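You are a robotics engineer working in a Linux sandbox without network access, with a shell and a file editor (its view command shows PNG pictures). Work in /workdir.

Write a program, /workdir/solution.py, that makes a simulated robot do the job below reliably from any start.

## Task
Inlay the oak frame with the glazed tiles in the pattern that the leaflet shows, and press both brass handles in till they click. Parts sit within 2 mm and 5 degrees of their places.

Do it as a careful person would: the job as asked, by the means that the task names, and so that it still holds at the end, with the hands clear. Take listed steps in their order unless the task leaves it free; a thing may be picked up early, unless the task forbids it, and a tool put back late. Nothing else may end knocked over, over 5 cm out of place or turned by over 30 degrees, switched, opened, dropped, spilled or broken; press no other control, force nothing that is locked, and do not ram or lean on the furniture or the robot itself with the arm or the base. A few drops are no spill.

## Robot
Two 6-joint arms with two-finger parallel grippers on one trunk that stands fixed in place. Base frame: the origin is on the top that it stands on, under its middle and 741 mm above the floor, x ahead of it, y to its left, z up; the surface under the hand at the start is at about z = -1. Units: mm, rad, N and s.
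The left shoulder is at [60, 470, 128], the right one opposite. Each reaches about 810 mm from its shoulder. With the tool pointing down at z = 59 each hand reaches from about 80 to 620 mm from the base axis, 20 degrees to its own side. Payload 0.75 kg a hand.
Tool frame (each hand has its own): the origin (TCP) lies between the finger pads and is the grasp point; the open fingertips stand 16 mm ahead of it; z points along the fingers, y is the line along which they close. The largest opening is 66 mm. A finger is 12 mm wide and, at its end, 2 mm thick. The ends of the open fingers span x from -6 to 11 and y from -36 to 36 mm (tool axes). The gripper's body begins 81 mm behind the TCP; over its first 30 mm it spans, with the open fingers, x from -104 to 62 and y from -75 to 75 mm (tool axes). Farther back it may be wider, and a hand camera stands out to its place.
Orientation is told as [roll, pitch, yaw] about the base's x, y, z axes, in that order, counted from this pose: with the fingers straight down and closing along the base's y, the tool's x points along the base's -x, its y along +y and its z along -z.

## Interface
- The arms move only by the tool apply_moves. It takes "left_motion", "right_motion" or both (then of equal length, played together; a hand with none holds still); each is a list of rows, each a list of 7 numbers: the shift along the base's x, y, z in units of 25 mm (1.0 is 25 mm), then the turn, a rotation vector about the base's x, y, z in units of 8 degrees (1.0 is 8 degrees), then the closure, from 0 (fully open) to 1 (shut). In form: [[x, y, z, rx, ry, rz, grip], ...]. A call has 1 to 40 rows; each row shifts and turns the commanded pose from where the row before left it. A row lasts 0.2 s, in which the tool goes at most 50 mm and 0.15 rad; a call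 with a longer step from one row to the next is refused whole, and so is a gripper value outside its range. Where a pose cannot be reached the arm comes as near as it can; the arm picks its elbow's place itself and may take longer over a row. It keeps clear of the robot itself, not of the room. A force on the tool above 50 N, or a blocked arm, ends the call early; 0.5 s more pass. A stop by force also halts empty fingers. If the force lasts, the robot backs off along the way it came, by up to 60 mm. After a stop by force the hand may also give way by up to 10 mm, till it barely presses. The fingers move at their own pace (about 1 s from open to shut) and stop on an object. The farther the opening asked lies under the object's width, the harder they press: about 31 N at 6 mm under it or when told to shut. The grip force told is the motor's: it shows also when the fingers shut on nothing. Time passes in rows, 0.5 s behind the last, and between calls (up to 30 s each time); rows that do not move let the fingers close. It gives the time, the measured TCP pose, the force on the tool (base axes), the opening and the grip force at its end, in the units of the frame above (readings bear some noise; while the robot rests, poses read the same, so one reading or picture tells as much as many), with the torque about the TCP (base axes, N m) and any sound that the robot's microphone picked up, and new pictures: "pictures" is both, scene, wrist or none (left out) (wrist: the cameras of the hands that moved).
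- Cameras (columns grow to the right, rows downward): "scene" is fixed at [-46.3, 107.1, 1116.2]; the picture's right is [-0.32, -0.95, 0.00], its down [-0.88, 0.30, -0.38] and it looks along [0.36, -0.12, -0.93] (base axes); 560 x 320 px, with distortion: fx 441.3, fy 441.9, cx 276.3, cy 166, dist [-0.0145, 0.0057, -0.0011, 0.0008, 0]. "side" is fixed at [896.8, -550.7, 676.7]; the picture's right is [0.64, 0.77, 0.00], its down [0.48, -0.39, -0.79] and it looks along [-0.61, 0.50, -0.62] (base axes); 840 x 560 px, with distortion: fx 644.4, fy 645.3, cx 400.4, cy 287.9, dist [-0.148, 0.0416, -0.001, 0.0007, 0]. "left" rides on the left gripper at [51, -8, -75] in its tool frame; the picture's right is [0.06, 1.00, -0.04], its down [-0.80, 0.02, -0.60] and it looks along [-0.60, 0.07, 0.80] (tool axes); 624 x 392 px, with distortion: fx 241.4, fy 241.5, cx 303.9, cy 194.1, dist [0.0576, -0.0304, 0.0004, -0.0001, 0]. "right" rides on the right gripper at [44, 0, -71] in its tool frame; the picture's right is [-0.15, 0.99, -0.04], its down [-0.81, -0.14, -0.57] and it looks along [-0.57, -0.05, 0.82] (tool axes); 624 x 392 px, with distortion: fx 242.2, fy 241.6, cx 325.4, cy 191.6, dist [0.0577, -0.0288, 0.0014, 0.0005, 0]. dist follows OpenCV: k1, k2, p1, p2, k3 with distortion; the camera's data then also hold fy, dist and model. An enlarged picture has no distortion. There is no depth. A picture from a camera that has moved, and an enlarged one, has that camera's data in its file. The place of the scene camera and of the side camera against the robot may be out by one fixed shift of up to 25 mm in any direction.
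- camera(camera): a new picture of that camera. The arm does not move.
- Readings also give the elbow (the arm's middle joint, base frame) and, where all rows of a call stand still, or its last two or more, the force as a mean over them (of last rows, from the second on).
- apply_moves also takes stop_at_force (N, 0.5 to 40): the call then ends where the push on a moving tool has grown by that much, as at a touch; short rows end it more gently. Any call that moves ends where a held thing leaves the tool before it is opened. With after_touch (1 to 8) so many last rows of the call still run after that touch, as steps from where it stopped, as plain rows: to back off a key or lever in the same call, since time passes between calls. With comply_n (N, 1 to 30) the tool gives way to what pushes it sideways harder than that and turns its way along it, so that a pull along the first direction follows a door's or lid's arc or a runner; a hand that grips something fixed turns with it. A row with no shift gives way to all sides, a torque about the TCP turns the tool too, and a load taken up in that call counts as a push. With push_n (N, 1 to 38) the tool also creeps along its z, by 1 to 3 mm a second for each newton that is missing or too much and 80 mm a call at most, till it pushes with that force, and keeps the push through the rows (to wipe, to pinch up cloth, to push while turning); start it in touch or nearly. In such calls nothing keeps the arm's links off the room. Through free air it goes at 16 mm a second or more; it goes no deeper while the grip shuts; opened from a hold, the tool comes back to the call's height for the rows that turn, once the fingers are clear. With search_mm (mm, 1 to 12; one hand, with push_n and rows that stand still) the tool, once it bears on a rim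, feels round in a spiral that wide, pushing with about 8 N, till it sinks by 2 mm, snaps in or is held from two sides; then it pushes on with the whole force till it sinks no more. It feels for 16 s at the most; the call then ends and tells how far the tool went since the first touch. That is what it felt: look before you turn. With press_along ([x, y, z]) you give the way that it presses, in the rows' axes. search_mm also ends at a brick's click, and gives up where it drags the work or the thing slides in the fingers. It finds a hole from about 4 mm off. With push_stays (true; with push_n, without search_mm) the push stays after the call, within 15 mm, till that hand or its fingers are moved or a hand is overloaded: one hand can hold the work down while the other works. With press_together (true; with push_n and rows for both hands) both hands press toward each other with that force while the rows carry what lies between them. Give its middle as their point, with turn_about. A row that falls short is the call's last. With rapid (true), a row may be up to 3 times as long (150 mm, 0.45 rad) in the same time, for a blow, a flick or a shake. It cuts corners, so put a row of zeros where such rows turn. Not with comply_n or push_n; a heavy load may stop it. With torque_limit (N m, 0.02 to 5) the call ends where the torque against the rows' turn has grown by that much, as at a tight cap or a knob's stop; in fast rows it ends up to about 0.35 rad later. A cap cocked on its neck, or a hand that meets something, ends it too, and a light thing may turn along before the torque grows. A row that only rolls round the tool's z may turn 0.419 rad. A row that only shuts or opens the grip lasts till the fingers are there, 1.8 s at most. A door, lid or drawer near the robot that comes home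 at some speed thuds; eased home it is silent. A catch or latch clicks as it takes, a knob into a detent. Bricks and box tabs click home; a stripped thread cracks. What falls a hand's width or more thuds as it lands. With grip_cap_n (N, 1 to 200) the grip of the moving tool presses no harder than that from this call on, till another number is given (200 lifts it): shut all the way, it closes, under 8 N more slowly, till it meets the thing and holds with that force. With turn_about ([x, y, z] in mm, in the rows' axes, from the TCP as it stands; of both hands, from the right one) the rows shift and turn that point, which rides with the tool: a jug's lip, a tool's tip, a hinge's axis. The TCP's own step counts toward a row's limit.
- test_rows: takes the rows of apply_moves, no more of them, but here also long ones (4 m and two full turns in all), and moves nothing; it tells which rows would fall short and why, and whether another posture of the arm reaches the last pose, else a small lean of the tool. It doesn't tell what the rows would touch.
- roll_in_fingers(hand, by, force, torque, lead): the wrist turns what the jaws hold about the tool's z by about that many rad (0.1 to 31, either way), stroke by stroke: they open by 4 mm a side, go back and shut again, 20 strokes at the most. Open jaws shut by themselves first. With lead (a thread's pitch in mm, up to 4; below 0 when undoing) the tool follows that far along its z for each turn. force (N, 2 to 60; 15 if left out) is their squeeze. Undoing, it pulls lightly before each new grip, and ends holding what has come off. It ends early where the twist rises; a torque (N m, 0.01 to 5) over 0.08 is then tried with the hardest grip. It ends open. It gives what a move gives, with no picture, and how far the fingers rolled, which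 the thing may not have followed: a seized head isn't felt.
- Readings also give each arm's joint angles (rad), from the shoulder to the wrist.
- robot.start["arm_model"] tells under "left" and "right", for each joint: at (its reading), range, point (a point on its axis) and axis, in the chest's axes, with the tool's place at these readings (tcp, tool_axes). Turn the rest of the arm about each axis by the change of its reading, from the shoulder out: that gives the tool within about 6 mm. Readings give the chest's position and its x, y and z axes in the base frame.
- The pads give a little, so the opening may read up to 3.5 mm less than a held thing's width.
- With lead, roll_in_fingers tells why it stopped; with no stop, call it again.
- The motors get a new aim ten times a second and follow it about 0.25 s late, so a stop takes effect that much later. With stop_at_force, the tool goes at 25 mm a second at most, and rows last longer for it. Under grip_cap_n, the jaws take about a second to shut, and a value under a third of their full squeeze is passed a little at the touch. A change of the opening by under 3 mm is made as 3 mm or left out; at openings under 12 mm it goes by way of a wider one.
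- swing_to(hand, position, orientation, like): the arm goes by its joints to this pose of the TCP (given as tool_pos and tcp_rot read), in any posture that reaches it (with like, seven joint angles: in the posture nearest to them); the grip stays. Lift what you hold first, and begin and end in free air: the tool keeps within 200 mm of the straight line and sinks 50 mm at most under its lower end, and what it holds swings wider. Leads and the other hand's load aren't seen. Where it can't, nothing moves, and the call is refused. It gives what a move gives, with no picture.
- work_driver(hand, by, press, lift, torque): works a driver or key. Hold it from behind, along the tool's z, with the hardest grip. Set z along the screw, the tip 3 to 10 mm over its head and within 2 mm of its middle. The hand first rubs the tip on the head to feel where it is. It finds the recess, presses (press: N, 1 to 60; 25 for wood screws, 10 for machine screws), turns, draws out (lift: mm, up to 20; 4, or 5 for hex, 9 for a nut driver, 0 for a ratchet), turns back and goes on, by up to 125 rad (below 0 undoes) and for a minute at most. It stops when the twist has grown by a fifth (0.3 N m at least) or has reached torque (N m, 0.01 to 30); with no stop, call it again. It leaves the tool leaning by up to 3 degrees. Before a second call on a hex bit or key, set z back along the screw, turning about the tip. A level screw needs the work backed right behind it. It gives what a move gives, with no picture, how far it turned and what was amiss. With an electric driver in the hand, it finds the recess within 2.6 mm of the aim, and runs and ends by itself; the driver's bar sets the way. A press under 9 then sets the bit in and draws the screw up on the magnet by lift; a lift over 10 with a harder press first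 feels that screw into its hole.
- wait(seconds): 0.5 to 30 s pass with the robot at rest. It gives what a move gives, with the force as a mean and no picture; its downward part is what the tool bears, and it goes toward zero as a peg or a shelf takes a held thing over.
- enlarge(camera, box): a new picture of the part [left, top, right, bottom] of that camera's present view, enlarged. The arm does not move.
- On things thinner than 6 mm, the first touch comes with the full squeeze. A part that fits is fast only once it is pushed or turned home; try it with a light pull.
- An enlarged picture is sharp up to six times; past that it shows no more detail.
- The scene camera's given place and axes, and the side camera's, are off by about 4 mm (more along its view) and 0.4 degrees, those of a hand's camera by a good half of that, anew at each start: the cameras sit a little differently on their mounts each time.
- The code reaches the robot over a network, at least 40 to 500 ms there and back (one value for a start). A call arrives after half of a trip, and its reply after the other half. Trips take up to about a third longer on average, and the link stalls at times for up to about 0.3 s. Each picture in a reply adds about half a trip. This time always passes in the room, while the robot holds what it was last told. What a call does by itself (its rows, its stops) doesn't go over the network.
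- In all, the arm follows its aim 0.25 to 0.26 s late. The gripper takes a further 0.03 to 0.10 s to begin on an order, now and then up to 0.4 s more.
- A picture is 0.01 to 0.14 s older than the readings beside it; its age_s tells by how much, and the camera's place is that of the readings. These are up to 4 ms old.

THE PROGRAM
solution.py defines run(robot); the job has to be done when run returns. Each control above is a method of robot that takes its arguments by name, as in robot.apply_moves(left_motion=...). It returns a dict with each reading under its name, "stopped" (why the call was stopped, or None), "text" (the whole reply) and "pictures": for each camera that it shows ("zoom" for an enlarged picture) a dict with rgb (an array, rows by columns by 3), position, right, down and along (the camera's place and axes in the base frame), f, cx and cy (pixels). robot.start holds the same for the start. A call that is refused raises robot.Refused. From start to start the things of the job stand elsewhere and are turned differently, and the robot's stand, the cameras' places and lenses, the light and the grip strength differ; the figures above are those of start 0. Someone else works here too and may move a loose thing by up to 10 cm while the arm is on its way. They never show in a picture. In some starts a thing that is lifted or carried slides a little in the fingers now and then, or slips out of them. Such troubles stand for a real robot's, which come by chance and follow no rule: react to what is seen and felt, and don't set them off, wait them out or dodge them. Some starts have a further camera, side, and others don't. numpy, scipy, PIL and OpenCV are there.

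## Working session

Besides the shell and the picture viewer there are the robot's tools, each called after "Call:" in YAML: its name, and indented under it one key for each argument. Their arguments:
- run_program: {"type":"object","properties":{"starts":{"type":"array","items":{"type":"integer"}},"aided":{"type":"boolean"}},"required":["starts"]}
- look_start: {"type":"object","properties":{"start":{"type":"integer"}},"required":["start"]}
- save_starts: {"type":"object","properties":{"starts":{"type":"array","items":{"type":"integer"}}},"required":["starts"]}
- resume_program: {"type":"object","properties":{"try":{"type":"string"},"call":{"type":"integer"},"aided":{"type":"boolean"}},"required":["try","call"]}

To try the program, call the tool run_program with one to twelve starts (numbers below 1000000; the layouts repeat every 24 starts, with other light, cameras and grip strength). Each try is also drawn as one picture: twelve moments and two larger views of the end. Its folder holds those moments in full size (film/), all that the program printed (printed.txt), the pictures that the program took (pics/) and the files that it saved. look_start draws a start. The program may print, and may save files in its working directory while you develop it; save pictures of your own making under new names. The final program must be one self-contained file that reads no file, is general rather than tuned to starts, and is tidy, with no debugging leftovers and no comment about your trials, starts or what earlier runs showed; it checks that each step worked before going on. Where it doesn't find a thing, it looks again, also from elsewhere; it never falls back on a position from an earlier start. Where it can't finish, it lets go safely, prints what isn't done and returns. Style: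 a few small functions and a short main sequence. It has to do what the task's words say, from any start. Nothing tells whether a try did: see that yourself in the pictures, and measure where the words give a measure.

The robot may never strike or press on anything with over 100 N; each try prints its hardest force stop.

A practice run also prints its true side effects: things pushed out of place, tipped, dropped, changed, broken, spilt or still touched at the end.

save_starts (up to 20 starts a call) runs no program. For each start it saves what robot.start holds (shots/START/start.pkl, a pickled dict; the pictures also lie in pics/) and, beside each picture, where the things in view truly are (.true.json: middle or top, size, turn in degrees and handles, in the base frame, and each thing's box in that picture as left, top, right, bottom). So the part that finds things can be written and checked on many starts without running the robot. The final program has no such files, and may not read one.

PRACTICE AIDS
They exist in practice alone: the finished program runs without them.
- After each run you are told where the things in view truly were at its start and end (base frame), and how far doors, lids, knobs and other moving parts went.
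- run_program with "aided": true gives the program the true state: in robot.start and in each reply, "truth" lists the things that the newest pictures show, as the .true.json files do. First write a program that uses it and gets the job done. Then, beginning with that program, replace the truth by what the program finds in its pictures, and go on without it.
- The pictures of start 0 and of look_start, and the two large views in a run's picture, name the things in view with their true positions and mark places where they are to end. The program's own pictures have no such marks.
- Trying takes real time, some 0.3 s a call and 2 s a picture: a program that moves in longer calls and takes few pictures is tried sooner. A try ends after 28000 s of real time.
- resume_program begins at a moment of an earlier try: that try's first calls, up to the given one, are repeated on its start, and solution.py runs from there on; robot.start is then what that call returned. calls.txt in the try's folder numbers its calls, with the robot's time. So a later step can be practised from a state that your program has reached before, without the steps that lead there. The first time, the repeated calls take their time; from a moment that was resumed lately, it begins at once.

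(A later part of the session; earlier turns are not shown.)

```bash
cd /workdir && grep -v '#DEV' src/8*.py
```

```text
# ---------------------------------------------------------------- moving one part

class Errand:
    """One part's move from where it lies to one of the slots, or to a stop on the way."""

    def __init__(self, worker, part, slots, failures):
        self.worker, self.bench, self.part, self.shape = worker, worker.bench, part, part.shape
        self.slots, self.failures = slots, failures
        self.arm = self.plan = self.origin = None
        self.held = None                # the part's pose in the tool frame while it is gripped

    def inspect(self, trust=False):
        """Find the part again from close by; with `trust` it keeps its attitude if that still fits."""
        part, view = self.part, self.arm.look([self.part.middle], 70)
        view.blockers = self.bench.around(part)
        place, found = fit([view], self.shape, part.place, 4, (3, 3, 1, 2 * DEG, 2 * DEG, 3 * DEG))
        if not trust or found < self.shape.plain:
            bare = copy(view)
            bare.blockers = []
            bare.known = [thing for thing in self.bench.loose if thing is not part and thing.shape is part.shape]
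            sightings = recognise(bare, [self.shape], self.bench.under(part.middle), 28)
            guesses = [thing.place for thing in [part] + sightings[:3]]
            place, found = best_fit([view], self.shape, guesses, reach=4)
        seen = Thing(self.shape, part.nearest(place))
        seen.note_colour(view)
        unmoved = part.seen_close and max(seen.misfit(part.place)) < 5
        needed = min(self.shape.plain - 0.025 * self.failures, 0.57 if unmoved else 1)
        if found + min(0, seen.likeness(view)) < needed or self.bench.is_inlay(seen):
            raise Trouble(f"a {self.shape.name} is not where it was seen")
        part.place, part.tint, part.seen_close = seen.place, part.tint * (1 if part.seen_close else 0.6), True
        part.note_colour(view)
        if self.shape is not HANDLE:
            part.note_face(view)
        self.bench.put_right(part, view)

    def look_from(self, turns):
        """Inspect the part along the z of one of these turns, with the hand that gets there best."""
        spots = [pose(self.part.middle) @ turn @ pose(distance * Z) for distance, turn in product((62, 80, 105), turns)]
        self.arm, tool = easiest(self.worker.arms, self.bench.obstacles(), spots, OPEN)
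        self.worker.reach(self.arm, tool, OPEN)
        self.inspect()

    def look_over(self):
        """Take a first close look: from above, and at a slant if it stands on its edge."""
        if not self.part.on_edge:
            self.look_from([yawed(50 * self.failures + yaw) for yaw in range(0, 180, 90 if self.failures else 20)])
        if self.part.on_edge:
            across = turned(heading(self.part.face) * Z) @ yawed(90 + 180 * self.failures)
            self.look_from([across @ turned(slant * DEG * X) for slant in (35, 25, -35, -25)])

    def draw_out(self):
        """Slide a part that can't be gripped where it lies into the open."""
        shift = way_out(self.bench, self.part)
        self.worker.slide(self.part, shift)
        self.part.place = pose(shift) @ self.part.place
        self.look_over()

    def approach(self):
        """Plan the move and bring the hand over the part, till the plan stands the look from there."""
        for leeway in range(1, 7):
            self.plan = plan = plan_move(self.worker.arms, self.bench, self.part, self.slots, self.failures)
            if plan is None:
                self.draw_out()
                continue
            over = self.part.place @ plan.grasp @ pose(-45 * Z)
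            if plan.arm is self.arm and abs(self.arm.path([over])[0] - self.arm.joints).max() < 0.4:
                return
            self.arm, planned = plan.arm, self.part.place
            self.worker.reach(self.arm, over, plan.width + plan.leeway)
            self.inspect(trust=self.part.on_edge)
            if max(self.part.misfit(planned)) < leeway:
                return
        raise Trouble(f"no grasp of the {self.shape.name} was found")

    def look_again(self, spread):
        view = self.arm.look(self.part.corners, 10)
        view.blockers = self.bench.around(self.part)
        self.part.place, _ = track([view], self.shape, self.part.place, spread)
        self.part.note_colour(view)

    def pick(self):
        """Grip the part and lift it."""
        arm, plan, part = self.arm, self.plan, self.part
        arm.opening = plan.width + plan.leeway
        arm.move(part.place @ plan.grasp @ pose(-17 * Z), 14)
        self.look_again((1.5, 1.5, 0.3, *self.shape.play[3:]))
        tool = part.place @ plan.grasp
        arm.settle(tool @ pose(-13 * Z), 1.3, 5)
        arm.move(tool @ pose(-0.7 * Z), 4)
        arm.settle(tool, 0.7, 6)
        held, miss = inv(arm.pose) @ part.place, (inv(tool) @ arm.pose)[:3, 3]
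        if norm(miss) < 3:
            arm.grip(max(0, plan.width - 9))
        if not -4 < arm.width - plan.width < 2.5:
            self.let_go(10)
            raise Trouble(f"the {self.shape.name} was not gripped well")
        twist = between(inv(plan.grasp), held)
        self.held = moved(held, np.r_[0, plan.aside - (held @ plan.grasp)[1, 3], 0, -twist[3], 0, -twist[5]])
        self.origin = arm.pose
        self.bench.loose.remove(part)
        arm.move(raised(arm.pose, 25))
        self.worker.forget_sounds()
        part.place = arm.pose @ self.held
        self.look_again(self.shape.play)
        self.held = inv(arm.pose) @ part.place

    def bring(self, goal):
        self.worker.go(self.arm, goal @ inv(self.held), [carry(self.held, self.shape.corners)])

    def let_go(self, gap=6):
        self.held = None
        self.arm.grip(min(OPEN, self.plan.width + gap))
        self.arm.move(self.arm.pose @ pose(-28 * Z))

    def give_up(self):
        """Forget the part; if it is still in the hand, set it down where it was taken, or failing that right below."""
        arm = self.arm
        self.bench.loose = [thing for thing in self.bench.loose if thing is not self.part]
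        self.bench.failed += [self.part] * (self.origin is None)
        if self.held is not None:
            arm.anchor()
        if self.held is not None and arm.width > self.plan.width - 5:
            lowest = min(carry(arm.pose @ self.held, self.shape.corners), key=lambda corner: corner[2])
            spot, self.origin = self.origin, pose(self.bench.under(lowest) - lowest) @ arm.pose
            arm.move(raised(arm.pose, 15))
            self.bring(raised(spot, 8) @ self.held)
            arm.settle(raised(spot, 2), 1.2, 3)
            self.let_go()

    def measure(self, held, low=False):
        """See where the held part is against the frame; gives its pose from the tool, as the arm reckons that."""
        arm, part = self.arm, self.part
        part.place = arm.pose @ held
        views = self.worker.frame_views(arm, part, low)
        tool = views[0].camera @ inv(arm.mount)
        part.place, shifted = track(views, self.shape, tool @ self.held, self.shape.play)
        if shifted:
            self.held = inv(tool) @ part.place
        part.note_colour(views[0])
        if part.colour != self.plan.slot.colour:
            raise Trouble(f"the {self.shape.name} is not {self.plan.slot.colour} after all")
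        return inv(arm.pose) @ part.place

    def steer(self, goal, held, within, tries):
        tool = goal @ inv(held)
        if room(self.bench.obstacles(), tool, BODY) < 0:
            raise Trouble(f"the {self.shape.name} has turned too far in the fingers")
        self.arm.settle(tool, within, tries, carry(held, self.shape.corners))

    def align(self, goal, within, held):
        """Bring the held part to the goal by sight."""
        misses = []
        while len(misses) < 8 and sum(miss > 4 for miss in misses) < 2:
            self.steer(goal, held, 0.7 * within, 12)
            held = self.measure(held)
            if np.less(self.part.misfit(goal), (within, within + 1)).all():
                return held
            misses.append(max(self.part.misfit(goal)))
            within += 0.07
        raise Trouble(f"the {self.shape.name} could not be lined up")

    def lowest(self, held):
        """How far over the goal the part has to be let go for the opening fingers to touch nothing."""
        heights = np.arange(2.5, 14, 0.5)
        tools = np.array([raised(self.plan.goal, height) @ inv(held) for height in heights])
        return heights[np.minimum(room(self.bench.obstacles(), tools, fingers(self.plan.width + 6)), 1.2).argmax()]

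    def insert(self):
        """Line the part up over its slot, lower it in and let it go."""
        arm, part, handle = self.arm, self.part, self.shape is HANDLE
        goal = self.plan.goal @ pose({LARGE: 0.5, SMALL: -0.5}.get(self.shape, 0) * Y)     # a little away from the rim
        self.bring(raised(goal, THICK + 6))
        self.worker.watch(self.worker.other(arm), goal[:3, 3])
        held = self.align(raised(goal, THICK + 4), 1.5, self.held)
        for _ in range(5):
            arm.move(raised(goal, RIM + 2.5) @ inv(held), 3)
            held = self.align(raised(goal, RIM + 2.5), 0.8, held)
            low = raised(goal, 2.5 if handle else max(4.5, self.lowest(held)))
            arm.move(low @ inv(held), 2)
            self.steer(low, held, *((1.5, 2) if handle else (0.7, 6)))
            held = self.measure(held, low=True) if handle else held
            part.place = arm.pose @ held
            if np.less(part.misfit(low), (3, 1.9) if handle else (0.95, 2)).all():
                self.let_go(14 if handle else 6)
                part.place = low if handle else self.plan.goal
                return
        raise Trouble(f"the {self.shape.name} did not go in")

    def tip_over(self):
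        """Lower the tilted tile till its edge bears on the ground, and sweep it over onto its underside."""
        arm, goal = self.arm, self.plan.goal
        arm.move(raised(goal, -5) @ inv(self.held), 2)
        arm.anchor()
        arm.grip(THICK + 6)
        arm.move(pose(-35 * unit(goal[:3, 2] * (1, 1, 0)) - Z) @ arm.pose, 4)

    def set_down(self):
        """Leave the part at its stop."""
        goal = raised(self.plan.goal, self.lowest(self.held))
        self.bring(raised(goal, 7))
        self.arm.settle(goal @ inv(self.held), 0.8, 8)
        if self.plan.width == THICK:
            self.tip_over()
        self.let_go(10)
        self.part.place = self.plan.goal
        if self.plan.width == THICK or self.part.on_edge:           # it now shows another face
            self.part = Thing(self.shape, self.plan.goal)

    def do(self):
        self.look_over()
        slot = self.bench.slot_at(self.part)
        if self.part.colour not in (self.slots[0].colour, "clay"):
            return
        if slot in self.slots and self.part.colour == slot.colour:
            self.worker.seat(self.part, slot)
            if slot.filled:
                return
        self.approach()
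        self.pick()
        slot = self.plan.slot
        (self.insert if slot else self.set_down)()
        self.bench.loose.append(self.part)
        if slot:
            self.worker.seat(self.part, slot)
            if not slot.filled:
                raise Trouble(f"the {slot} did not go home")


# ---------------------------------------------------------------- the job

def choose(bench, slot, failures):
    """The loose part to try next for this kind of slot."""
    parts = [part for part in bench.loose if part.shape is slot.shape and part.colour == slot.colour]
    parts = parts or [part for part in bench.loose if part.shape is slot.shape and not part.seen_close]
    if parts:
        parts.sort(key=lambda part: (part.colour != "white", not part.seen_close, bench.frame.distance(part.middle)))
        return parts[failures // 3 % len(parts)]
    parts = [part for part in bench.doubtful if part.shape is slot.shape]
    if not parts:
        raise Trouble(f"no {slot.colour} {slot.shape.name} was found")
    part = max(parts, key=lambda part: part.score + 0.15 * (part.colour == slot.colour))
    bench.doubtful.remove(part)
    bench.loose.append(part)
    return part


def mishaps(robot):
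    """How a step can fail: by trouble that is noticed, by a refused call, or by readings that make no sense."""
    return Trouble, robot.Refused, ValueError


def persist(robot, step):
    """Do the step, at the third attempt if need be."""
    for _ in range(2):
        try:
            return step()
        except mishaps(robot) as trouble:
            print("Trying again:", trouble)
    return step()


def recover(robot, worker, errand, failures):
    """Set down what is still held and look afresh; after every third failure, forget all that was seen."""
    if errand:
        persist(robot, errand.give_up)
    if not errand or failures % 3 == 0:
        worker.bench.loose = []
    persist(robot, worker.take_stock)


def fill(robot, worker, colour, shape):
    """Fill the slots of one step of the leaflet."""
    bench, failures, detours = worker.bench, 0, 0
    for _ in range(60):
        slots = [slot for slot in bench.slots if (slot.colour, slot.shape, slot.filled) == (colour, shape, False)]
        if not slots or failures > 7:
            return
        errand = None
        try:
            errand = Errand(worker, choose(bench, slots[0], failures), slots, failures)
            errand.do()
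            if any(slot.filled for slot in slots):
                failures = detours = 0
            elif errand.plan:
                detours += 1
                if detours > 4 and detours % 2:
                    raise Trouble(f"the {colour} {shape.name} gets no nearer to its place")
        except mishaps(robot) as trouble:
            print("Trying again:", trouble)
            failures += 1
            recover(robot, worker, errand, failures)


def do_steps(robot, worker, steps):
    """Do these steps of the leaflet, and again what a last look finds undone."""
    shapes = [shape for _, shape, _ in steps]
    persist(robot, worker.take_stock)
    for _ in range(3):
        for colour, shape, _ in steps:
            fill(robot, worker, colour, shape)
        persist(robot, worker.check)
        if all(slot.filled for slot in worker.bench.slots if slot.shape in shapes):
            return


def run(robot):
    worker = None
    try:
        worker = persist(robot, lambda: Worker(robot))
        do_steps(robot, worker, STEPS[:-1])
        do_steps(robot, worker, STEPS)
        persist(robot, worker.stand_clear)
    except mishaps(robot) as trouble:
        print("Stopped:", trouble)
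    undone = [str(slot) for slot in worker.bench.slots if not slot.filled] if worker else ["the whole job"]
    print("Not done: " + ", ".join(undone) if undone else "All tiles are laid and both handles are in.")
```

```bash
cd /workdir && cat src/3*.py; grep -n "ROBOT" src/*
```

```text
# ---------------------------------------------------------------- the arms

JOINTS = [0, 1, 3, 4, 5, 6]             # the readings that belong to real joints
KINK = 0.196                            # the elbow's reading with the arm stretched
OPEN = 66.0
BODY = [grid((-35, 0, 35), (-75, -38, 0, 38, 75), (-81, -125)),        # rails
        grid((-104, -75, -45), (-25, 0, 25), (-81, -110, -145)),       # bracket
        grid((40, 62), (-22, 22), (-62, -100)),                        # camera
        grid((-40, 40), (-40, 40), (-160, -200, -240))]                # wrist


def fingers(opening):
    """Points on each of the two fingers in the tool frame, for one opening or several."""
    x, y, back = np.vstack([grid((-1, 0, 1), (0, 1), (0, 4, 10, 20, 35, 60)), grid((-0.5, 0.5), (0, 1), [0])]).T
    finger = np.c_[x * (6.3 + 0.21 * back), y * (2 + 0.4 * back), -back] + np.multiply.outer(opening, [Y / 2])
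    return [TIP + finger * (1, side, 1) for side in (-1, 1)]


class Arm:
    """An arm with its camera. Its poses are true ones, corrected by `zero` and `mount`."""

    def __init__(self, robot, name):
        self.robot, self.name, self.side = robot, name, 1 if name == "left" else -1
        model = robot.start["arm_model"][name]
        links = np.diff([model["point"][index] for index in (1, 3, 5)] + [model["tcp"]], axis=0)
        self.shoulder, self.lengths = model["point"][1] + np.round(robot.start["chest position"]), norm(links, axis=1)
        self.signs = np.where([1, 0, 0, 1, 0, 1], np.sign(model["axis"][0][2]), 1)
        self.range = np.array(model["range"])[JOINTS]
        self.range[2, 0] = KINK + 0.05
        self.zero = np.zeros(6)         # true joint angles less their readings
        self.barred = []                # postures from which the robot would go no farther
        self.camera, self.snapped = Camera(robot, name), False
        self.read(robot.wait(seconds=0.5))
        self.mount = inv(self.pose) @ camera_pose(self.camera.whole)
        self.correction = np.eye(4)     # what the frame last showed to be amiss with the camera's pose
        self.opening = self.width
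        self.aim = None                 # joint angles of the commanded pose, where known

    def read(self, reply):
        """Take the joint angles from the tool's pose, which is told more finely than they are."""
        turn = Rotation.from_euler("xyz", reply[self.name + "_tcp_rot"]).as_rotvec()
        self.joints = self.solve(pose(reply[self.name + "_tool_pos"], turn) @ DOWN)[0][0] + self.zero
        self.width = reply[self.name + "_width"]
        self.force = np.array(reply[self.name + "_wrist_force"])
        self.snapped |= any(sound in str(reply.get("heard")) for sound in ("snap", "click"))

    def chain(self, joints):
        """The tool's pose at these true joint angles."""
        (waist, shoulder, elbow, twist, bend, roll), (upper, fore, hand) = joints * self.signs, self.lengths
        return (pose(self.shoulder, waist * Z) @ turned((shoulder + KINK) * Y) @ pose(upper * Z, (elbow - KINK) * Y)
                @ pose(fore * Z, twist * Z) @ turned(bend * Y) @ pose(hand * Z, roll * Z))

    def pose_at(self, joints):
        return self.chain(joints + self.zero)

    @property
    def pose(self):
        return self.pose_at(self.joints)

    def solve(self, goals):
        """For each goal the joint readings that put the tool there, and how far they keep from their limits."""
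        goals, (upper, fore, hand) = np.reshape(goals, (-1, 4, 4)), self.lengths
        wrist = goals[:, :3, 3] - hand * goals[:, :3, 2] - self.shoulder
        elbow = np.arccos((((wrist ** 2).sum(1) - upper ** 2 - fore ** 2) / (2 * upper * fore)).clip(-1, 0.992))
        shoulder = np.arccos(unit(wrist)[:, 2]) - np.arctan2(fore * np.sin(elbow), upper + fore * np.cos(elbow))
        forearm = Rotation.from_euler("ZY", np.c_[heading(wrist.T), shoulder + elbow])
        turn = (forearm.inv().as_matrix() @ goals[:, :3, :3]).T
        twist, bend, roll = heading(turn[2]), np.arccos(turn[2, 2].clip(-1, 1)), np.arctan2(turn[1, 2], -turn[0, 2])
        joints = np.c_[heading(wrist.T), shoulder - KINK, elbow + KINK, twist, bend, roll] * self.signs - self.zero
        margins = [joints - self.range[:, 0], self.range[:, 1] - joints, joints[:, 4] - 0.2]
        margins += [abs(joints - posture).max(1) + 0.05 for posture in self.barred]
        return joints, np.column_stack(margins).min(1)

    def reaches(self, goals):
        return self.solve(goals)[1] > 0.15

    def anchor(self):
        """Make the commanded pose known by commanding the pose that the arm has."""
        self.aim = self.joints - self.sag(self.joints)
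        tool = self.chain(self.aim)
        angles = Rotation.from_matrix((tool @ DOWN)[:3, :3]).as_euler("xyz")
        self.read(self.robot.swing_to(hand=self.name, position=tool[:3, 3].tolist(), orientation=angles.tolist(),
                                      like=np.insert(self.aim, 2, 0).tolist()))

    def sag(self, joints, way=0):
        """How far weight and friction keep the joints from their aim as they move this way."""
        (_, upper, fore, twist, bend, _), sin, cos = joints + (0, KINK, joints[1], 0, 0, 0), np.sin, np.cos
        load = 5.7 * sin(upper) + 3.3 * sin(fore)       # N m at the shoulder
        weight = [0, 3 * load, 1 + 7 * sin(fore), -10 * sin(fore) * sin(twist) * sin(bend),
                  6.5 * (cos(fore) * sin(bend) + sin(fore) * cos(twist) * cos(bend)), 0]
        return (weight - way * np.array([2.4, 5 + 1.5 * abs(load), 7.5, 3.3, 4, 3.2])) / 1000

    def rows(self, aims, start):
        tools = [self.chain(joints) for joints in [start, *aims]]
        closure = float(np.clip(1 - self.opening / OPEN, 0, 1))
        return [(between(a, b) / np.repeat([25, 8 * DEG], 3)).tolist() + [closure] for a, b in zip(tools, tools[1:])]

    def send(self, aims):
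        """Command these joint aims one after the other."""
        for first in range(0, len(aims), 40):
            batch = aims[first:first + 40]
            reply = self.robot.apply_moves(**{self.name + "_motion": self.rows(batch, self.aim)})
            self.read(reply)
            self.aim = batch[-1]
            if reply["stopped"] or "out of reach" in reply["text"]:
                self.barred += [self.joints] * (not reply["stopped"])
                print([l[:200] for l in reply["text"].split("\n") if "out of reach" in l]) #DEV
                raise Trouble(f"the {self.name} arm was stopped: {reply['stopped'] or 'out of reach'}")

    def follow(self, path):
        """Take the joints along the path, each aimed so far ahead that it does move."""
        steps = np.diff([self.joints, *path], axis=0)
        ways = np.sign(steps) * (abs(steps) > 3e-4)
        taut = [self.joints - self.sag(self.joints, 0.6 * ways[0])] * (len(path) > 1)
        self.send(self.paced(taut + [joints - self.sag(joints, way) for joints, way in zip(path, ways)]))
        if abs(self.joints - path[-1]).max() > 0.12:
            raise Trouble(f"the {self.name} arm fell short")

    def paced(self, aims):
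        """The aims with long steps divided into rows, and without the steps too small for the arm to notice."""
        result, aims = [self.aim], list(aims)
        while aims:
            change = between(self.chain(result[-1]), self.chain(aims[0]))
            length = max(norm(change[:3]) / 46, norm(change[3:]) / 0.146)
            if length > 1:
                aims[:1] = np.linspace(result[-1], aims[0], int(length) + 2)[1:]
            else:
                result += [aims.pop(0)] * int(length > 0.008)
        return result[1:]

    def path(self, goals):
        """For each goal the joint readings that bring the tool as near as can be."""
        return list(np.clip(self.solve(goals)[0], *(self.range + (0.04, -0.04)).T))

    def straight(self, start, goal, stride=25.0):
        """Joint path along a straight line, `stride` mm a row."""
        change = between(start, goal)
        steps = int(max(norm(change[:3]) / stride, norm(change[3:]) / 0.12)) + 1
        return self.path([moved(start, change * (step + 1) / steps) for step in range(steps)])

    def move(self, goal, stride=10.0):
        self.follow(self.straight(self.pose, goal, stride))

    def route(self, goal, height):
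        """Joint path up to `height` at least, across with the wrist on a straight line, and down to the goal."""
        start, end = ends = [raised(tool, max(0, height - tool[2, 3])) for tool in (self.pose, goal)]
        first, last = self.path(ends)
        tools = [self.pose_at(joints) for joints in np.linspace(first, last, 7)]
        swing = 6 * max(norm(between(a, b)[3:]) for a, b in zip(tools, tools[1:]))
        tools = []
        for share in np.linspace(0, 1, int(max(norm((end - start)[:3, 3]) / 40, swing / 0.135)) + 2)[1:]:
            tool, blend = self.pose_at(first + share * (last - first)), start + share * (end - start)
            wrist = (blend[:3, 3] - self.lengths[2] * blend[:3, 2] - self.shoulder)[:2]
            wrist += unit(wrist) * max(0, 230 - norm(wrist)) * np.sin(share * np.pi)
            tool[:3, 3] = *(self.shoulder[:2] + wrist + self.lengths[2] * tool[:2, 2]), blend[2, 3]
            tools.append(tool)
        return (self.straight(self.pose, start) * int(height > self.pose[2, 3]) + self.path(tools)
                + self.straight(end, goal) * int(height > goal[2, 3]))

    def travel(self, goal, height):
        self.follow(self.route(goal, height))

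    def settle(self, goal, within, tries, points=TIP + grid((-20, 20), (-20, 20), [0])):
        """Bring these points of the tool to rest where they are at the goal, by the wrist alone if that will do."""
        def miss(tool):
            gaps = carry(tool, points) - carry(goal, points)
            return max(norm(gaps[:, :2], axis=1).max() / within, abs(gaps[:, 2]).max() / (within + 0.6))

        extra = np.zeros(6)
        for _ in range(tries):
            if miss(self.pose) < 1:
                break
            error, before = between(np.eye(4), inv(self.pose) @ goal), self.joints
            swing = np.cross(Z, error[:3]) / self.lengths[2] + error[5] * Z
            swung = self.pose @ pose(-self.lengths[2] * Z, swing) @ pose(self.lengths[2] * Z)
            change = self.path([swung if miss(swung) < 0.85 and before[4] > 0.5 else goal])[0] - before
            change *= abs(change) > 0.001
            self.send(self.paced([before + change + extra - self.sag(before, 0.9 * np.sign(change))]))
            extra = np.clip(extra + 0.2 * (before + change - self.joints), -0.008, 0.008)

    def yielding(self, force):
        """How far the joints have to be aimed beyond where they are for the tool to push with this force."""
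        levers = [(self.pose_at(self.joints + turn) - self.pose)[:3, 3] for turn in np.eye(6) / 1000]
        return np.array([3, 3, 3, 8, 8, 0]) / 1000 * (levers @ force)

    def grip(self, opening):
        """Open or shut the fingers to this opening and wait till they are there."""
        self.opening = opening
        self.send([self.aim] * 2)

    def look(self, points=None, margin=0.0):
        return self.masked(self.camera.look(self.pose @ self.mount, points, margin))

    def masked(self, view, pieces=()):
        knuckles = [grid((-10, 24), side * (self.width / 2 + np.array([9, 48])), (-42, -72)) for side in (-1, 1)]
        leeway = grid(*[(-0.7, 0.7)] * 3)[:, None]
        view.clear &= ~view.cover([carry(self.pose, np.vstack(piece + leeway))
                                   for piece in [*fingers(self.width), *knuckles, *pieces]], 2)
        return view

    def park(self):
        spot = pose((190, self.side * 680, 200), self.side * Z) @ DOWN
        if norm(between(self.pose, spot)[:3]) > 30:
            self.travel(spot, 150)
src/50_bench.py:94:ROBOT = Thing(TRUNK, np.eye(4))
src/50_bench.py:166:        self.furniture = [self.easel, ROBOT]
src/60_plan.py:16:    result = ROBOT.distance(tools[:, :3, 3]) > 100
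src/60_plan.py:19:        result[~result] = room([ROBOT], commanded, fingers(opening[~result])) > 3
src/60_plan.py:33:                          & (room([ROBOT], tools[fine], fingers(opening[fine])) > 2))
```

```bash
cd /workdir && cat runs/027_start212/printed.txt | cut -c1-330 | head -70; ls runs/027_start212; ls runs/027_start212/pics | wc -l; df -h . | tail -1
```

```text
Home: red square at [-38.   0.]
Home: red square at [38.  0.]
Home: yellow square at [ 0. 38.]
Home: yellow square at [  0. -38.]
Home: teal square at [-76.  38.]
Home: teal square at [-76. -38.]
Home: teal square at [ 76. -38.]
Home: teal square at [76. 38.]
Trying again: the left arm was stopped: stopped in row 6 (left hand): the held thing left the tool; the commanded pose is now the measured one
Home: white large triangle at [38. 58.]
Home: white large triangle at [-38.  58.]
Home: white large triangle at [ 38. -58.]
Trying again: a large triangle is not where it was seen
Trying again: the right arm was stopped: out of reach
Trying again: the right arm was stopped: out of reach
Trying again: the right arm was stopped: out of reach
Trying again: the right arm was stopped: out of reach
Trying again: the right arm was stopped: out of reach
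Trying again: the right arm was stopped: out of reach
Home: white large triangle at [-38. -58.]
Home: yellow large triangle at [-96.   0.]
Trying again: the large triangle was lost from sight
Home: yellow large triangle at [96.  0.]
Home: red small triangle at [-104.   66.]
Home: red small triangle at [-104.  -66.]
Home: red small triangle at [104.  66.]
Home: red small triangle at [104. -66.]
Home: brass handle at [133.   0.], with a click
Home: brass handle at [-133.    0.], with a click
All tiles are laid and both handles are in.
calls.txt
film
film.png
pics
printed.txt
solution.py
1608
/dev/vda        252G   17G   66G  20% /
```

```bash
cd /workdir && head -5 runs/027_start212/calls.txt | cut -c1-300; grep -n -i "reach" runs/027_start21[1235]/calls.txt | cut -c1-400 | head -20; ls exp; cat build.py; cat mk.sh
```

```text
1 0.2 s camera
2 1.6 s wait
3 1.9 s camera
4 3.4 s wait
5 3.7 s camera
a_probe.py
an1.py
an2.py
an3.py
base.py
cal.py
e_fine.py
e_geom.py
e_handles.py
e_probe.py
e_scan.py
e_short.py
e_tip.py
fitfinger.py
fitgeo.py
fittile.py
jd.py
jd2.py
jd3.py
jd4.py
jd5.py
jd6.py
jd7.py
m1.py
m2.py
meas.py
mk_hard.py
mock.py
recorder.py
simctl.py
simctl2.py
t_bench.py
t_calls.py
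t_check.py
t_check2.py
t_chg.py
t_corr.py
t_corr2.py
t_dbg.py
t_dbg2.py
t_depth.py
t_dims.py
t_flip.py
t_foot.py
t_foot2.py
t_foot3.py
t_foot4.py
t_hard.py
t_hard2.py
t_hdims.py
t_hlike.py
t_insp.py
t_leaf.py
t_low.py
t_mask.py
t_mem.py
t_mirror.py
t_mirror2.py
t_mirror3.py
t_mirror4.py
t_miss.py
t_plan.py
t_plan2.py
t_put.py
t_rec.py
t_rec2.py
t_resurvey.py
t_sag.py
t_sag2.py
t_sag3.py
t_sal.py
t_sal2.py
t_sal3.py
t_seat.py
t_self.py
t_self2.py
t_slid.py
t_slid2.py
t_survey.py
t_tints.py
t_trk.py
t_where.py
t_why.py
t_wide.py
import sys,glob,re
mode=sys.argv[1]
parts=[open(f).read().strip('\n') for f in sorted(glob.glob('/workdir/src/*.py'))]
s='\n\n\n'.join(parts)+'\n'
if mode=='final':
    s=''.join(l for l in s.splitlines(True) if '#DEV' not in l)
else:
    for f in sys.argv[2:]: s+='\n\n'+open(f).read()
    s+='\n\n'+open('/workdir/exp/recorder.py').read()
open('/workdir/tmp/lib.py' if mode=='lib' else '/workdir/solution.py','w').write(s)
#!/bin/bash
cd /workdir
(OMP_NUM_THREADS=1 timeout 550 python3 exp/mock.py ${1:-5} > tmp/m1.txt 2>&1 & OMP_NUM_THREADS=1 timeout 550 python3 exp/mock.py ${2:-5 stand slip} > tmp/m2.txt 2>&1; wait); for f in tmp/m1.txt tmp/m2.txt; do grep -E 'TROUBLE|slid' $f | cut -c1-110 | head -8; echo seated $(grep -c SEAT $f) undone $(grep 'Not done' $f | tr ',' '\n' | grep -cE 'small|handle'); tail -4 $f | grep -vE 'CHECK|Not done' | cut -c1-200; done
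```

```bash
cd /workdir && cat exp/e_tip.py; echo ------; cat exp/recorder.py; echo ------; cat exp/t_self2.py | head -40; echo -----; grep -n "def \|class " exp/mock.py; tail -3 runs/027_start212/calls.txt; grep -c . runs/027_start212/calls.txt
```

```text
S_={'arm_model': {'left': {'at': [0.92869, 0.39148, 0.0, 1.07128, 0.0014, 1.69629, 0.91979], 'range': [[-3.05433, 3.05433], [-1.81514, 1.22173], [0.0, 0.0], [0.03491, 3.10669], [-3.05433, 3.05433], [-1.8326, 2.19911], [-3.05433, 3.05433]], 'point': [[60.0, 470.0, -48.0], [60.0, 470.0, 0.0], [60.0, 470.0, 0.0], [161.5, 334.3, 254.6], [280.6, 175.0, 276.2], [340.1, 95.4, 287.0], [338.9, 96.8, 182.3]], 'axis': [[0.0, 0.0, -1.0], [0.8009, 0.5988, 0.0], [0.0, 0.0, 0.0], [0.8009, 0.5988, 0.0], [-0.5953, 0.7962, -0.1079], [0.801, 0.5987, -0.0013], [0.0114, -0.013, 0.9999]], 'slides': [False, False, False, False, False, False, False], 'tcp': [337.9, 98.0, 87.3], 'tool_axes': [[-0.9999, 0.0083, 0.0107], [0.0084, 0.9999, 0.0129], [-0.0106, 0.013, -0.9999]]}, 'right': {'at': [0.90705, 0.28885, 0.0, 1.22697, 0.00227, 1.64183, 0.90321], 'range': [[-3.05433, 3.05433], [-1.81514, 1.22173], [0.0, 0.0], [0.03491, 3.10669], [-3.05433, 3.05433], [-1.8326, 2.19911], [-3.05433, 3.05433]], 'point': [[60.0, -470.0, -48.0], [60.0, -470.0, 0.0], [60.0, -470.0, 0.0], [147.8, -357.7, 270.6], [270.9, -200.4, 281.6], [332.4, -121.8, 287.1], [331.1, -122.9, 182.4]], 'axis': [[0.0, 0.0, 1.0], [-0.7877, 0.6161, 0.0], [0.0, 0.0, 0.0], [-0.7877, 0.6161, 0.0], [0.6152, 0.7865, 0.0548], [-0.7878, 0.616, 0.0023], [-0.0117, -0.0113, -0.9999]], 'slides': [False, False, False, False, False, False, False], 'tcp': [330.1, -124.0, 87.4], 'tool_axes': [[-0.9999, -0.0032, 0.011], [-0.0033, 0.9999, -0.0112], [-0.0109, -0.0113, -0.9999]]}}, 'chest position': [-0.1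, 0.0, 128.1]}
CAL_={'left': [[0.02961336393827977, 0.01766641159286541, -0.011815867714938848, -0.0629339222443235, -0.040081226349979925, 0.02407508369112646], [[0.08942306844645594, -0.7943368099485207, -0.600859839888163, 42.602793762607405], [0.9946161000797237, 0.039500093350411845, 0.09580478113074778, -5.438056688979835], [-0.05236724445511852, -0.606192028144644, 0.7935923996120808, -66.14000761846458], [0.0, 0.0, 0.0, 1.0]]], 'right': [[-0.010988549934578852, 0.002339850833846157, -0.005471469611204965, -0.0012666130507349772, 0.019852418977699425, -0.07848850068400193], [[0.019924150393519014, -0.781715557157212, -0.6233167861765685, 50.21364687633999], [0.9982928548766391, 0.04979052386051803, -0.030533254591423097, 1.1953298641072798], [0.05490358943954319, -0.6216443448082553, 0.781373089141525, -71.36919966602764], [0.0, 0.0, 0.0, 1.0]]]}

def run(robot):
    robot.start=dict(robot.start,**S_)
    arms=[Arm(robot,n) for n in('left','right')]
    for a in arms: a.zero,a.mount=map(np.array,CAL_[a.name]); a.anchor()
    arm,other=arms; arm.opening=4
    tool=pose((300.1,245.4,26.9),Rotation.from_euler('xyz',(-47,0,-45),degrees=True).as_rotvec())@DOWN
    spot=np.array([292.5,242.5,11]); away=unit(np.array([1.,1,0])); ims=[]
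    other.travel(pose(spot+(75,-130,45))@yawed(120)@turned(-55*DEG*Y)@DOWN,120)
    def snap(tag):
        print(tag,p6(arm.pose@DOWN),arm.width,arm.force)
        ims.append(np.vstack([a.look([spot],35).rgb for a in arms])[...,::-1])
    arm.travel(raised(tool,9),66); arm.settle(raised(tool,2),0.8,8); snap('settled')
    for d in (0,-2,-4,-6):
        arm.move(raised(tool,d),2); print(d,p6(arm.pose@DOWN),arm.width,arm.force)
    arm.anchor(); snap('touched'); tool=arm.pose
    arm.grip(THICK+6); snap('open')
    for d in (4,12,35):
        arm.move(pose(d*away-1.5*Z)@tool,4); snap('sweep')
    cv2.imwrite('tip.png',cv2.resize(np.hstack(ims),None,fx=.5,fy=.5,interpolation=cv2.INTER_AREA))
------
import pickle, time, traceback, builtins
np.set_printoptions(suppress=True,linewidth=200,precision=2)
REC=[]; KEEP=[]; VERBOSE=0
def p6(T): return None if T is None else np.r_[T[:3,3],Rotation.from_matrix(T[:3,:3]).as_euler('xyz',degrees=True)].round(1)
def d6(A,B): return (between(A,B)*[1,1,1,57.3,57.3,57.3]).round(1)
def print(*a,**k): builtins.print('[%d]'%len(REC),*a,**k)
def keep(tag,view=None,**k):
    if view is not None and getattr(view,'n',None) is None: k.update(jpg=cv2.imencode('.jpg',view.rgb,[cv2.IMWRITE_JPEG_QUALITY,97,cv2.IMWRITE_JPEG_SAMPLING_FACTOR,cv2.IMWRITE_JPEG_SAMPLING_FACTOR_444])[1],meta=dict(f=view.f,cx=view.centre[0]+.5,cy=view.centre[1]+.5))
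    KEEP.append(dict(call=len(REC),tag=tag,n=getattr(view,'n',None),camera=None if view is None else view.camera,clear=None if view is None else cv2.imencode('.png',view.clear)[1],**k))
_vi=View.__init__
def _init(self,picture,camera): _vi(self,picture,camera); self.n=picture.get('n')
View.__init__=_init
class Recorder:
    def __init__(s,robot): s._r=robot; s.start=robot.start; s.Refused=robot.Refused; s.nz=0
    def __getattr__(s,name):
        def call(**kw):
            try: r=getattr(s._r,name)(**kw)
            except s.Refused as e: REC.append((name,kw,str(e))); raise
            if 'zoom' in r.get('pictures',{}): r['pictures']['zoom']['n']=s.nz; s.nz+=1
            if r.get('truth'): s.truth=r['truth']
            REC.append((name,kw,{k:({c:{a:b for a,b in p.items() if a!='rgb' or c!='zoom'} for c,p in v.items()} if k=='pictures' else v) for k,v in r.items()}))
            return r
        return call
_run=globals().get('run')
def run(robot):
    t0=time.time(); c0=time.process_time()
    try: _run(Recorder(robot))
    except Exception: print(traceback.format_exc())
    finally:
        pickle.dump((robot.start,REC,KEEP),open('rec.pkl','wb')); print('real',round(time.time()-t0),'cpu',round(time.process_time()-c0)); builtins.print(' '*3200)
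------
import sys; sys.path.insert(0,"/workdir")
from dev import *
out=[]
for d in sorted(glob.glob('/workdir/runs/02[0-5]*')):
    if not os.path.exists(d+'/rec.pkl'): continue
    st,rec,K=pickle.load(open(d+'/rec.pkl','rb'))
    for i,(n,kw,r) in enumerate(rec):
        if n!='apply_moves' or not isinstance(r,dict): continue
        h=list(kw)[0][:-7]; T=toolpose(r,h)
        if ROBOT.distance(T[:3,3])<110: out.append((os.path.basename(d),i+1,h,T,r[h+'_width'],"robot's body" in r['text']))
pickle.dump(out,open('/workdir/tmp/self.pkl','wb')); print(len(out),sum(o[-1] for o in out))
-----
7:class Mock:
8:    class Refused(Exception): pass
9:    def __init__(s,run='012_start24',first=0,scen=''):
20:    def reply(s,**k):
25:    def wait(s,seconds): return s.reply()
26:    def camera(s,camera): r=s.reply(); r['pictures']={camera:s.pics[camera]}; return r
27:    def put(s,n,noise=1):
30:    def swing_to(s,hand,position,orientation,like):
32:    def drop(s,n):
38:    def apply_moves(s,**kw):
56:    def enlarge(s,camera,box):
60:        def poly(P,c):
65:        def prism(t,c):
1772 3226.9 s swing_to
1773 3232.7 s apply_moves
1774 3233.9 s apply_moves
1774
```

```bash
cd /workdir && grep -v '#DEV' src/50_bench.py
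```

```text
# ---------------------------------------------------------------- what lies where

class Thing:
    """A body at a place; for a part also what is known of its colour."""

    def __init__(self, shape, place):
        self.shape, self.place = shape, place
        self.tint, self.seen_close, self.score = np.zeros(2), False, 1.0
        self.glazed = np.zeros(3)       # the way that a tile on its edge has been seen to face

    @property
    def middle(self):
        return carry(self.place, self.shape.middle)

    @property
    def corners(self):
        return carry(self.place, self.shape.corners)

    @property
    def core(self):
        return carry(self.place, self.shape.core)

    @property
    def rim(self):
        return carry(self.place, self.shape.edges(1000 * self.place[2, :3])[:, :3])

    @property
    def face(self):
        return self.place[:3, :3] @ self.shape.face

    @property
    def on_edge(self):
        return abs(self.face[2]) < 0.5

    @property
    def colour(self):
        red, yellow = self.tint
        if self.shape is HANDLE:
            return "brass"
        if 0.3 < red < 0.57 and -0.04 < yellow - red < 0.33:
            return "clay"
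        if red - yellow / 2 > 0.25:
            return "red"
        if red < (-0.12 if self.shape is SQUARE else -0.3):
            return "teal"
        return "yellow" if yellow > 0.55 else "white"

    @property
    def in_kit(self):
        """Whether a part of its shape can look like this; glare makes any glaze white."""
        return self.colour in ["white", "clay"] + [colour for colour, shape, _ in STEPS if shape is self.shape]

    def distance(self, points):
        return self.shape.distance(carry(inv(self.place), points))

    def misfit(self, goal):
        """How far its corners are from where they would be at the goal: sideways and in height."""
        gaps = self.corners - carry(self.nearest(goal), self.shape.corners)
        return norm(gaps[:, :2], axis=1).max(), abs(gaps[:, 2]).max()

    def nearest(self, goal):
        """Of the poses that come to the same as the goal, the one that is least turned from its own."""
        return max((goal @ twin for twin in self.shape.twins), key=lambda place: place[:3, 0] @ self.place[:3, 0])

    def likeness(self, view):
        """What its colour adds to its score: a tile stands out, and brass is yellower than what is round it."""
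        if self.shape is not HANDLE:
            return 2 * min(0, np.quantile(view.salience(self.core), 0.3) - SALIENT)
        yellow = [view.tones_at(self.core + shift) @ (-0.5, 1.5, -1) for shift in [0 * Z, *ring(0 * Z, 9)[:, :3]]]
        return 0.4 * np.mean(yellow[0] > np.quantile(yellow, 0.6, axis=0) + 0.1)

    def foot_shown(self, view):
        """How much plainer a stripe of clay the view shows below the tile's glazed side than above it."""
        start, end, _ = max(self.shape.sides, key=lambda side: side[2] @ (inv(self.place) @ view.camera)[:3, 3])
        heights = OVER[2, 3] / 2 + np.arange(-12, 12.1, 0.5)
        points = carry(self.place, line(start, end, 1, 5)[:, :3] + heights[:, None, None] * Z)
        warmth = -np.diff(np.float32(view.sample(view.values, view.pixels(points))))
        stripe = (warmth[:, 5:-5] - np.maximum(warmth[:, :-10], warmth[:, 10:])).max(2)
        return np.mean(stripe[:, :14].max(1) - stripe[:, -14:].max(1))

    def note_face(self, view):
        """A tile's outline is the same either way up; turn it so that its clay is where the views show that."""
        if self.on_edge:
            self.glazed = self.glazed + self.foot_shown(view) * self.face
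        if self.face @ (self.glazed if self.on_edge else -Z if self.colour == "clay" else Z) < 0:
            self.place = self.place @ OVER

    def note_colour(self, view):
        """Glare only ever pales a glaze, so the strongest tint seen is kept."""
        self.tint = max(self.tint, view.tint(self.core), key=norm)


ROBOT = Thing(TRUNK, np.eye(4))


class Slot:
    """A part's place in the frame."""

    def __init__(self, colour, shape, place):
        self.colour, self.shape, self.place, self.filled = colour, shape, place, False

    def __str__(self):
        return f"{self.colour} {self.shape.name} at {self.place[:2, 3].round()}"


def clearance(things, points, most=30.0):
    """How far each point is from the nearest of the things, up to `most`."""
    flat = np.reshape(points, (-1, 3))
    result, low, high = np.full(len(flat), most), flat.min(0) - most, flat.max(0) + most
    for thing in things:
        corners = thing.corners
        if (corners.max(0) > low).all() and (corners.min(0) < high).all():
            near = flat[:, 2] < corners[:, 2].max() + most
            result[near] = np.minimum(result[near], thing.distance(flat[near]))
    return result.reshape(np.shape(points)[:-1])


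def resting(shape, attitude, spot):
    """The shape in this attitude with its middle over the spot and its lowest point at its level."""
    offset = np.append(carry(attitude, shape.middle)[:2], (shape.corners @ attitude[2, :3]).min())
    return pose(spot - offset) @ attitude


def recognise(view, shapes, spot, radius):
    """Unknown things of these shapes within `radius` of the spot, the best seen first."""
    things, unknown = [], view.unknown()
    for group, rare in enumerate((0, 1, 1)):
        for shape in shapes:
            guesses = [resting(shape, yawed(yaw) @ attitude, spot) for attitude in shape.attitudes[group]
                       for yaw in range(0, 360 // (len(shape.twins) if attitude[2, 2] == 1 else 1), 6 + 3 * rare)]
            for guess, tilt in product(search(view, shape, guesses, radius), (DEG / 4, 20 * DEG)[rare:]):
                place, found = fit([view], shape, guess, 4, (10, 10, 4, tilt, tilt, 10 * DEG))
                thing = Thing(shape, place)
                thing.note_colour(view)
                shown, new = (view.sample(mask, view.pixels(thing.rim)).mean() for mask in (view.clear, unknown))
                doubt = 0.03 * (rare + (tilt > DEG)) + ((place - guess)[2, 3] / 30) ** 2 + (1 - shown) ** 2
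                thing.score = found + thing.likeness(view) - doubt
                if thing.score > 0.55 and new > 0.2 and thing.in_kit and clearance(view.known, thing.core).min() > -0.5:
                    things.append(thing)
        if any(thing.score > thing.shape.sure for thing in things):
            break
    for whole, piece in product(things, things):            # a piece of a tile can look like a smaller one
        if whole.score > 0.62 and (whole.shape, piece.shape) in [(SQUARE, LARGE), (SQUARE, SMALL), (LARGE, SMALL)]:
            if view.sample(view.cover([whole.corners]), view.pixels(piece.core)).mean() > 0.8:
                piece.score = min(piece.score, whole.score - 0.05)
    return sorted(things, key=lambda thing: -thing.score)


class Bench:
    """The frame, the loose parts and all that the hands have to keep clear of."""

    def __init__(self, frame, view):
        guesses = [raised(frame, -BOARD) @ yawed(yaw) for yaw in np.arange(-8, 8.1, 0.5)]
        mat, found = best_fit([view], MAT, search(view, MAT, guesses, 120, 2.5), reach=8,
                              spread=(20, 20, 0.01, 1e-4, 1e-4, DEG))
        guesses = [mat @ pose((0, -175, MAT.bottom)) @ yawed(yaw) @ turned(60 * DEG * X) for yaw in range(170, 191)]
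        leaflet, shown = best_fit([view], LEAFLET, search(view, LEAFLET, guesses, 100, 2.5), reach=10,
                                  spread=(20, 20, 0.1, DEG, DEG, 3 * DEG))
        if min(found, shown) < 0.18:
            raise Trouble("the mat or the leaflet was not found")
        self.frame, self.mat, self.easel = Thing(FRAME, frame), Thing(MAT, mat), Thing(EASEL, leaflet)
        self.strips = [Thing(STRIP, fit([view], STRIP, mat @ pose((x, -110, 0)), 6, (5, 5, 0.01, 1e-4, 1e-4, DEG))[0])
                       for x in (-75, 75)]
        self.furniture = [self.easel, ROBOT]
        self.slots = [Slot(colour, shape, place) for colour, shape, places in STEPS for place in places]
        self.loose, self.doubtful = [], []
        self.failed = []                        # things that could not be taken as they were seen
        self.first = self.latest = view.halved()
        self.bare = copy(self.first)            # the scene camera's first view, to be moved along with the frame

    def place(self, slot):
        return self.frame.place @ slot.place

    def on_table(self, points):
        near_mat = (abs(carry(inv(self.mat.place), points)[..., :2]) < (585, 330)).all(-1)
        return near_mat & (self.easel.distance(points) > 0)

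    def is_wood(self, thing):
        """Whether the scene camera sees only the bare frame or a strip where the thing would be."""
        core, view = thing.core, self.latest
        wood = (abs(carry(inv(self.frame.place), core)[:, :2]) < OUTER).all(1) & (view.change(self.bare, core) < 0.18)
        for strip in self.strips:
            tone = np.median(view.tones_at(strip.core), axis=0)
            wood |= (strip.distance(core) < 20) & (norm(view.tones_at(core) - tone, axis=1) < 0.18)
        return wood.mean() > 0.5

    def is_inlay(self, thing):
        """Whether the thing is only a part that is laid already, or a bare corner of the frame."""
        slot = self.slot_at(thing)
        if slot and slot.filled:
            return thing.colour in (slot.colour, "white")
        return bool(slot) and thing.shape is SMALL and thing.colour != slot.colour

    def slot_at(self, thing):
        """The slot of its shape that the thing lies in, or nearly so."""
        slots = [slot for slot in self.slots if slot.shape is thing.shape]
        return next((slot for slot in slots if thing.misfit(self.place(slot))[0] < 9), None)

    def laid(self):
        return [Thing(slot.shape, self.place(slot)) for slot in self.slots if slot.filled]

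    def ground(self):
        return [Thing(TABLE, self.mat.place), self.mat, self.frame] + self.strips + self.laid()

    def obstacles(self, but=None):
        return self.ground() + self.furniture + [thing for thing in self.loose if thing is not but]

    def under(self, point):
        """The spot on the table, mat or frame under the point."""
        column = grid(point[:1], point[1:2], self.mat.place[2, 3] + np.arange(30, -13, -0.5))
        return column[np.argmax(clearance(self.ground(), column) < 0.25)]

    def around(self, part):
        """The things that may hide some of the part."""
        return [thing for thing in [self.frame] + self.laid() + self.loose
                if thing is not part and thing.distance(part.middle) < 60]

    def put_right(self, thing, view):
        """Level the thing on even ground, and shift it along the line of sight till it rests on the ground."""
        if self.slot_at(thing):
            return
        ups = [thing.place[:3, :3] @ (rest @ twin)[2, :3]
               for rest, twin in product(thing.shape.rests, thing.shape.twins)]
        tilt, rough = np.cross(max(ups, key=Z.dot), Z), np.ptp([self.under(point)[2] for point in thing.core[3::4]])
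        if norm(tilt) < (3.5 if rough > 1 or thing.shape is HANDLE else 12) * DEG:
            thing.place = pose(thing.middle, tilt) @ pose(-thing.middle) @ thing.place
        shifts = np.outer(np.linspace(-0.04, 0.04, 201), (view.camera - thing.place)[:3, 3])
        shifts += np.outer(np.linspace(-5, 5, 201), unit(shifts[-1]))
        upright = thing.shape is HANDLE and thing.place[2, 2] > 0.95         # its pins may be in a strip's holes
        ground = [body for body in self.ground() if not (upright and body in self.strips)]
        leeway = ring(0 * Z, 2, 6)[:, None, None, :3]
        free = clearance(ground, thing.corners + shifts[:, None] + leeway).min(2).max(0) > 0.05
        thing.place = pose(min(shifts[1:][free[1:] & ~free[:-1]], key=norm, default=0 * Z)) @ thing.place

    def missing(self):
        """The shapes of which fewer lie about than are still needed."""
        needed = [slot.shape for slot in self.slots if not slot.filled]
        return {shape for shape in needed if sum(thing.shape is shape for thing in self.loose) < needed.count(shape)}

    def leads(self, view):
        """Spots where the view shows corners that nothing known accounts for, plain and new ones first."""
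        level = self.mat.place[2, 3]
        points = view.ground(2 * np.indices(view.size // 2).T.reshape(-1, 2), level + THICK)
        reach = self.on_table(points)
        changed = np.minimum(self.latest.change(self.first, points), self.latest.change(self.bare, points)) > 0.25
        reach, *blobs = (cv2.resize(np.uint8(mask).reshape(view.size[::-1] // 2), view.size)
                         for mask in (reach, changed, view.salience(points) > SALIENT))
        changed, salient = (cv2.dilate(cv2.erode(mask, np.ones((5, 5))), np.ones((9, 9))) for mask in blobs)
        fixed = [carry(thing.place, [end + z * Z for end in side[:2] for z in (thing.shape.bottom, thing.shape.top)])
                 for thing in [self.mat] + self.strips for side in thing.shape.sides]
        reach &= ~view.cover([carry(self.easel.place, LEAFLET.corners), *TRUNK.pieces, *fixed], 3)
        slopes = gradients(cv2.GaussianBlur(np.float32(view.rgb), (0, 0), 0.5))
        slopes *= reach * (0.3 + salient) / (slopes[0] + slopes[1] + 200)
        slopes /= 1 + 2 * view.cover([self.frame.corners], 3)
        slopes[:2] += 5 * changed * slopes[:2].sum(0)       # where the scene has changed, any edge will do
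        window = int(35 * view.f / (view.camera[2, 3] - level))
        while True:
            slopes *= view.unknown()
            xx, yy, xy = (cv2.blur(part, (window, window)) for part in slopes)
            pixel = cv2.minMaxLoc(xx + yy - np.hypot(xx - yy, 2 * xy))[3]
            slopes *= cv2.circle(np.ones_like(reach), pixel, int(0.65 * window), 0, -1)
            yield self.under(view.ground(pixel, level + THICK / 2)[0])

    def renew(self, view):
        """See where the frame now is, and forget the loose things where the scene has changed."""
        guesses = [self.frame.place @ yawed(yaw) for yaw in range(-30, 31, 2)]
        place, found = best_fit([view], FRAME, [self.frame.place] + search(view, FRAME, guesses, 110, 2),
                                reach=6, spread=(10, 10, 0.01, 1e-4, 1e-4, 2 * DEG))
        if found > 0.3 and self.frame.misfit(place)[0] > 0.7:
            self.bare.camera = place @ inv(self.frame.place) @ self.bare.camera
            self.frame.place = place
        before, self.latest, self.doubtful = self.latest, view.halved(), []
        self.loose = [thing for thing in self.loose if before.change(self.latest, thing.rim).mean() < 0.07]

    def survey(self, view):
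        """Follow up the leads in the view till all parts are found."""
        view.known = self.loose + self.laid()
        holders = [carry(strip.place, x * X) for strip, x in product(self.strips, (-25, 25))]
        leads = islice(self.leads(view.halved()), 18 + len(self.slots) - len(view.known))
        for count, spot in enumerate(chain(holders, leads)):
            if count > 7 and not self.missing():
                break
            things = recognise(view.crop(spot, 110), (SQUARE, LARGE, SMALL, HANDLE), spot, 40)
            things = [thing for thing in things
                      if self.on_table(thing.middle) and not (self.is_wood(thing) or self.is_inlay(thing))]
            for thing, failed in product(things, self.failed):
                thing.score -= 0.12 * (thing.shape is failed.shape and norm(thing.middle - failed.middle) < 12)
            things.sort(key=lambda thing: -thing.score)
            if things and things[0].score > (0.78 if things[0].shape in self.missing() else things[0].shape.sure):
                self.put_right(things[0], view)
                self.loose.append(things[0])
                view.known.append(things[0])
            else:
                self.doubtful += {thing.shape: thing for thing in reversed(things)}.values()
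        self.doubtful = [thing for thing in self.doubtful if clearance(self.loose, thing.core).min() > 3]
```

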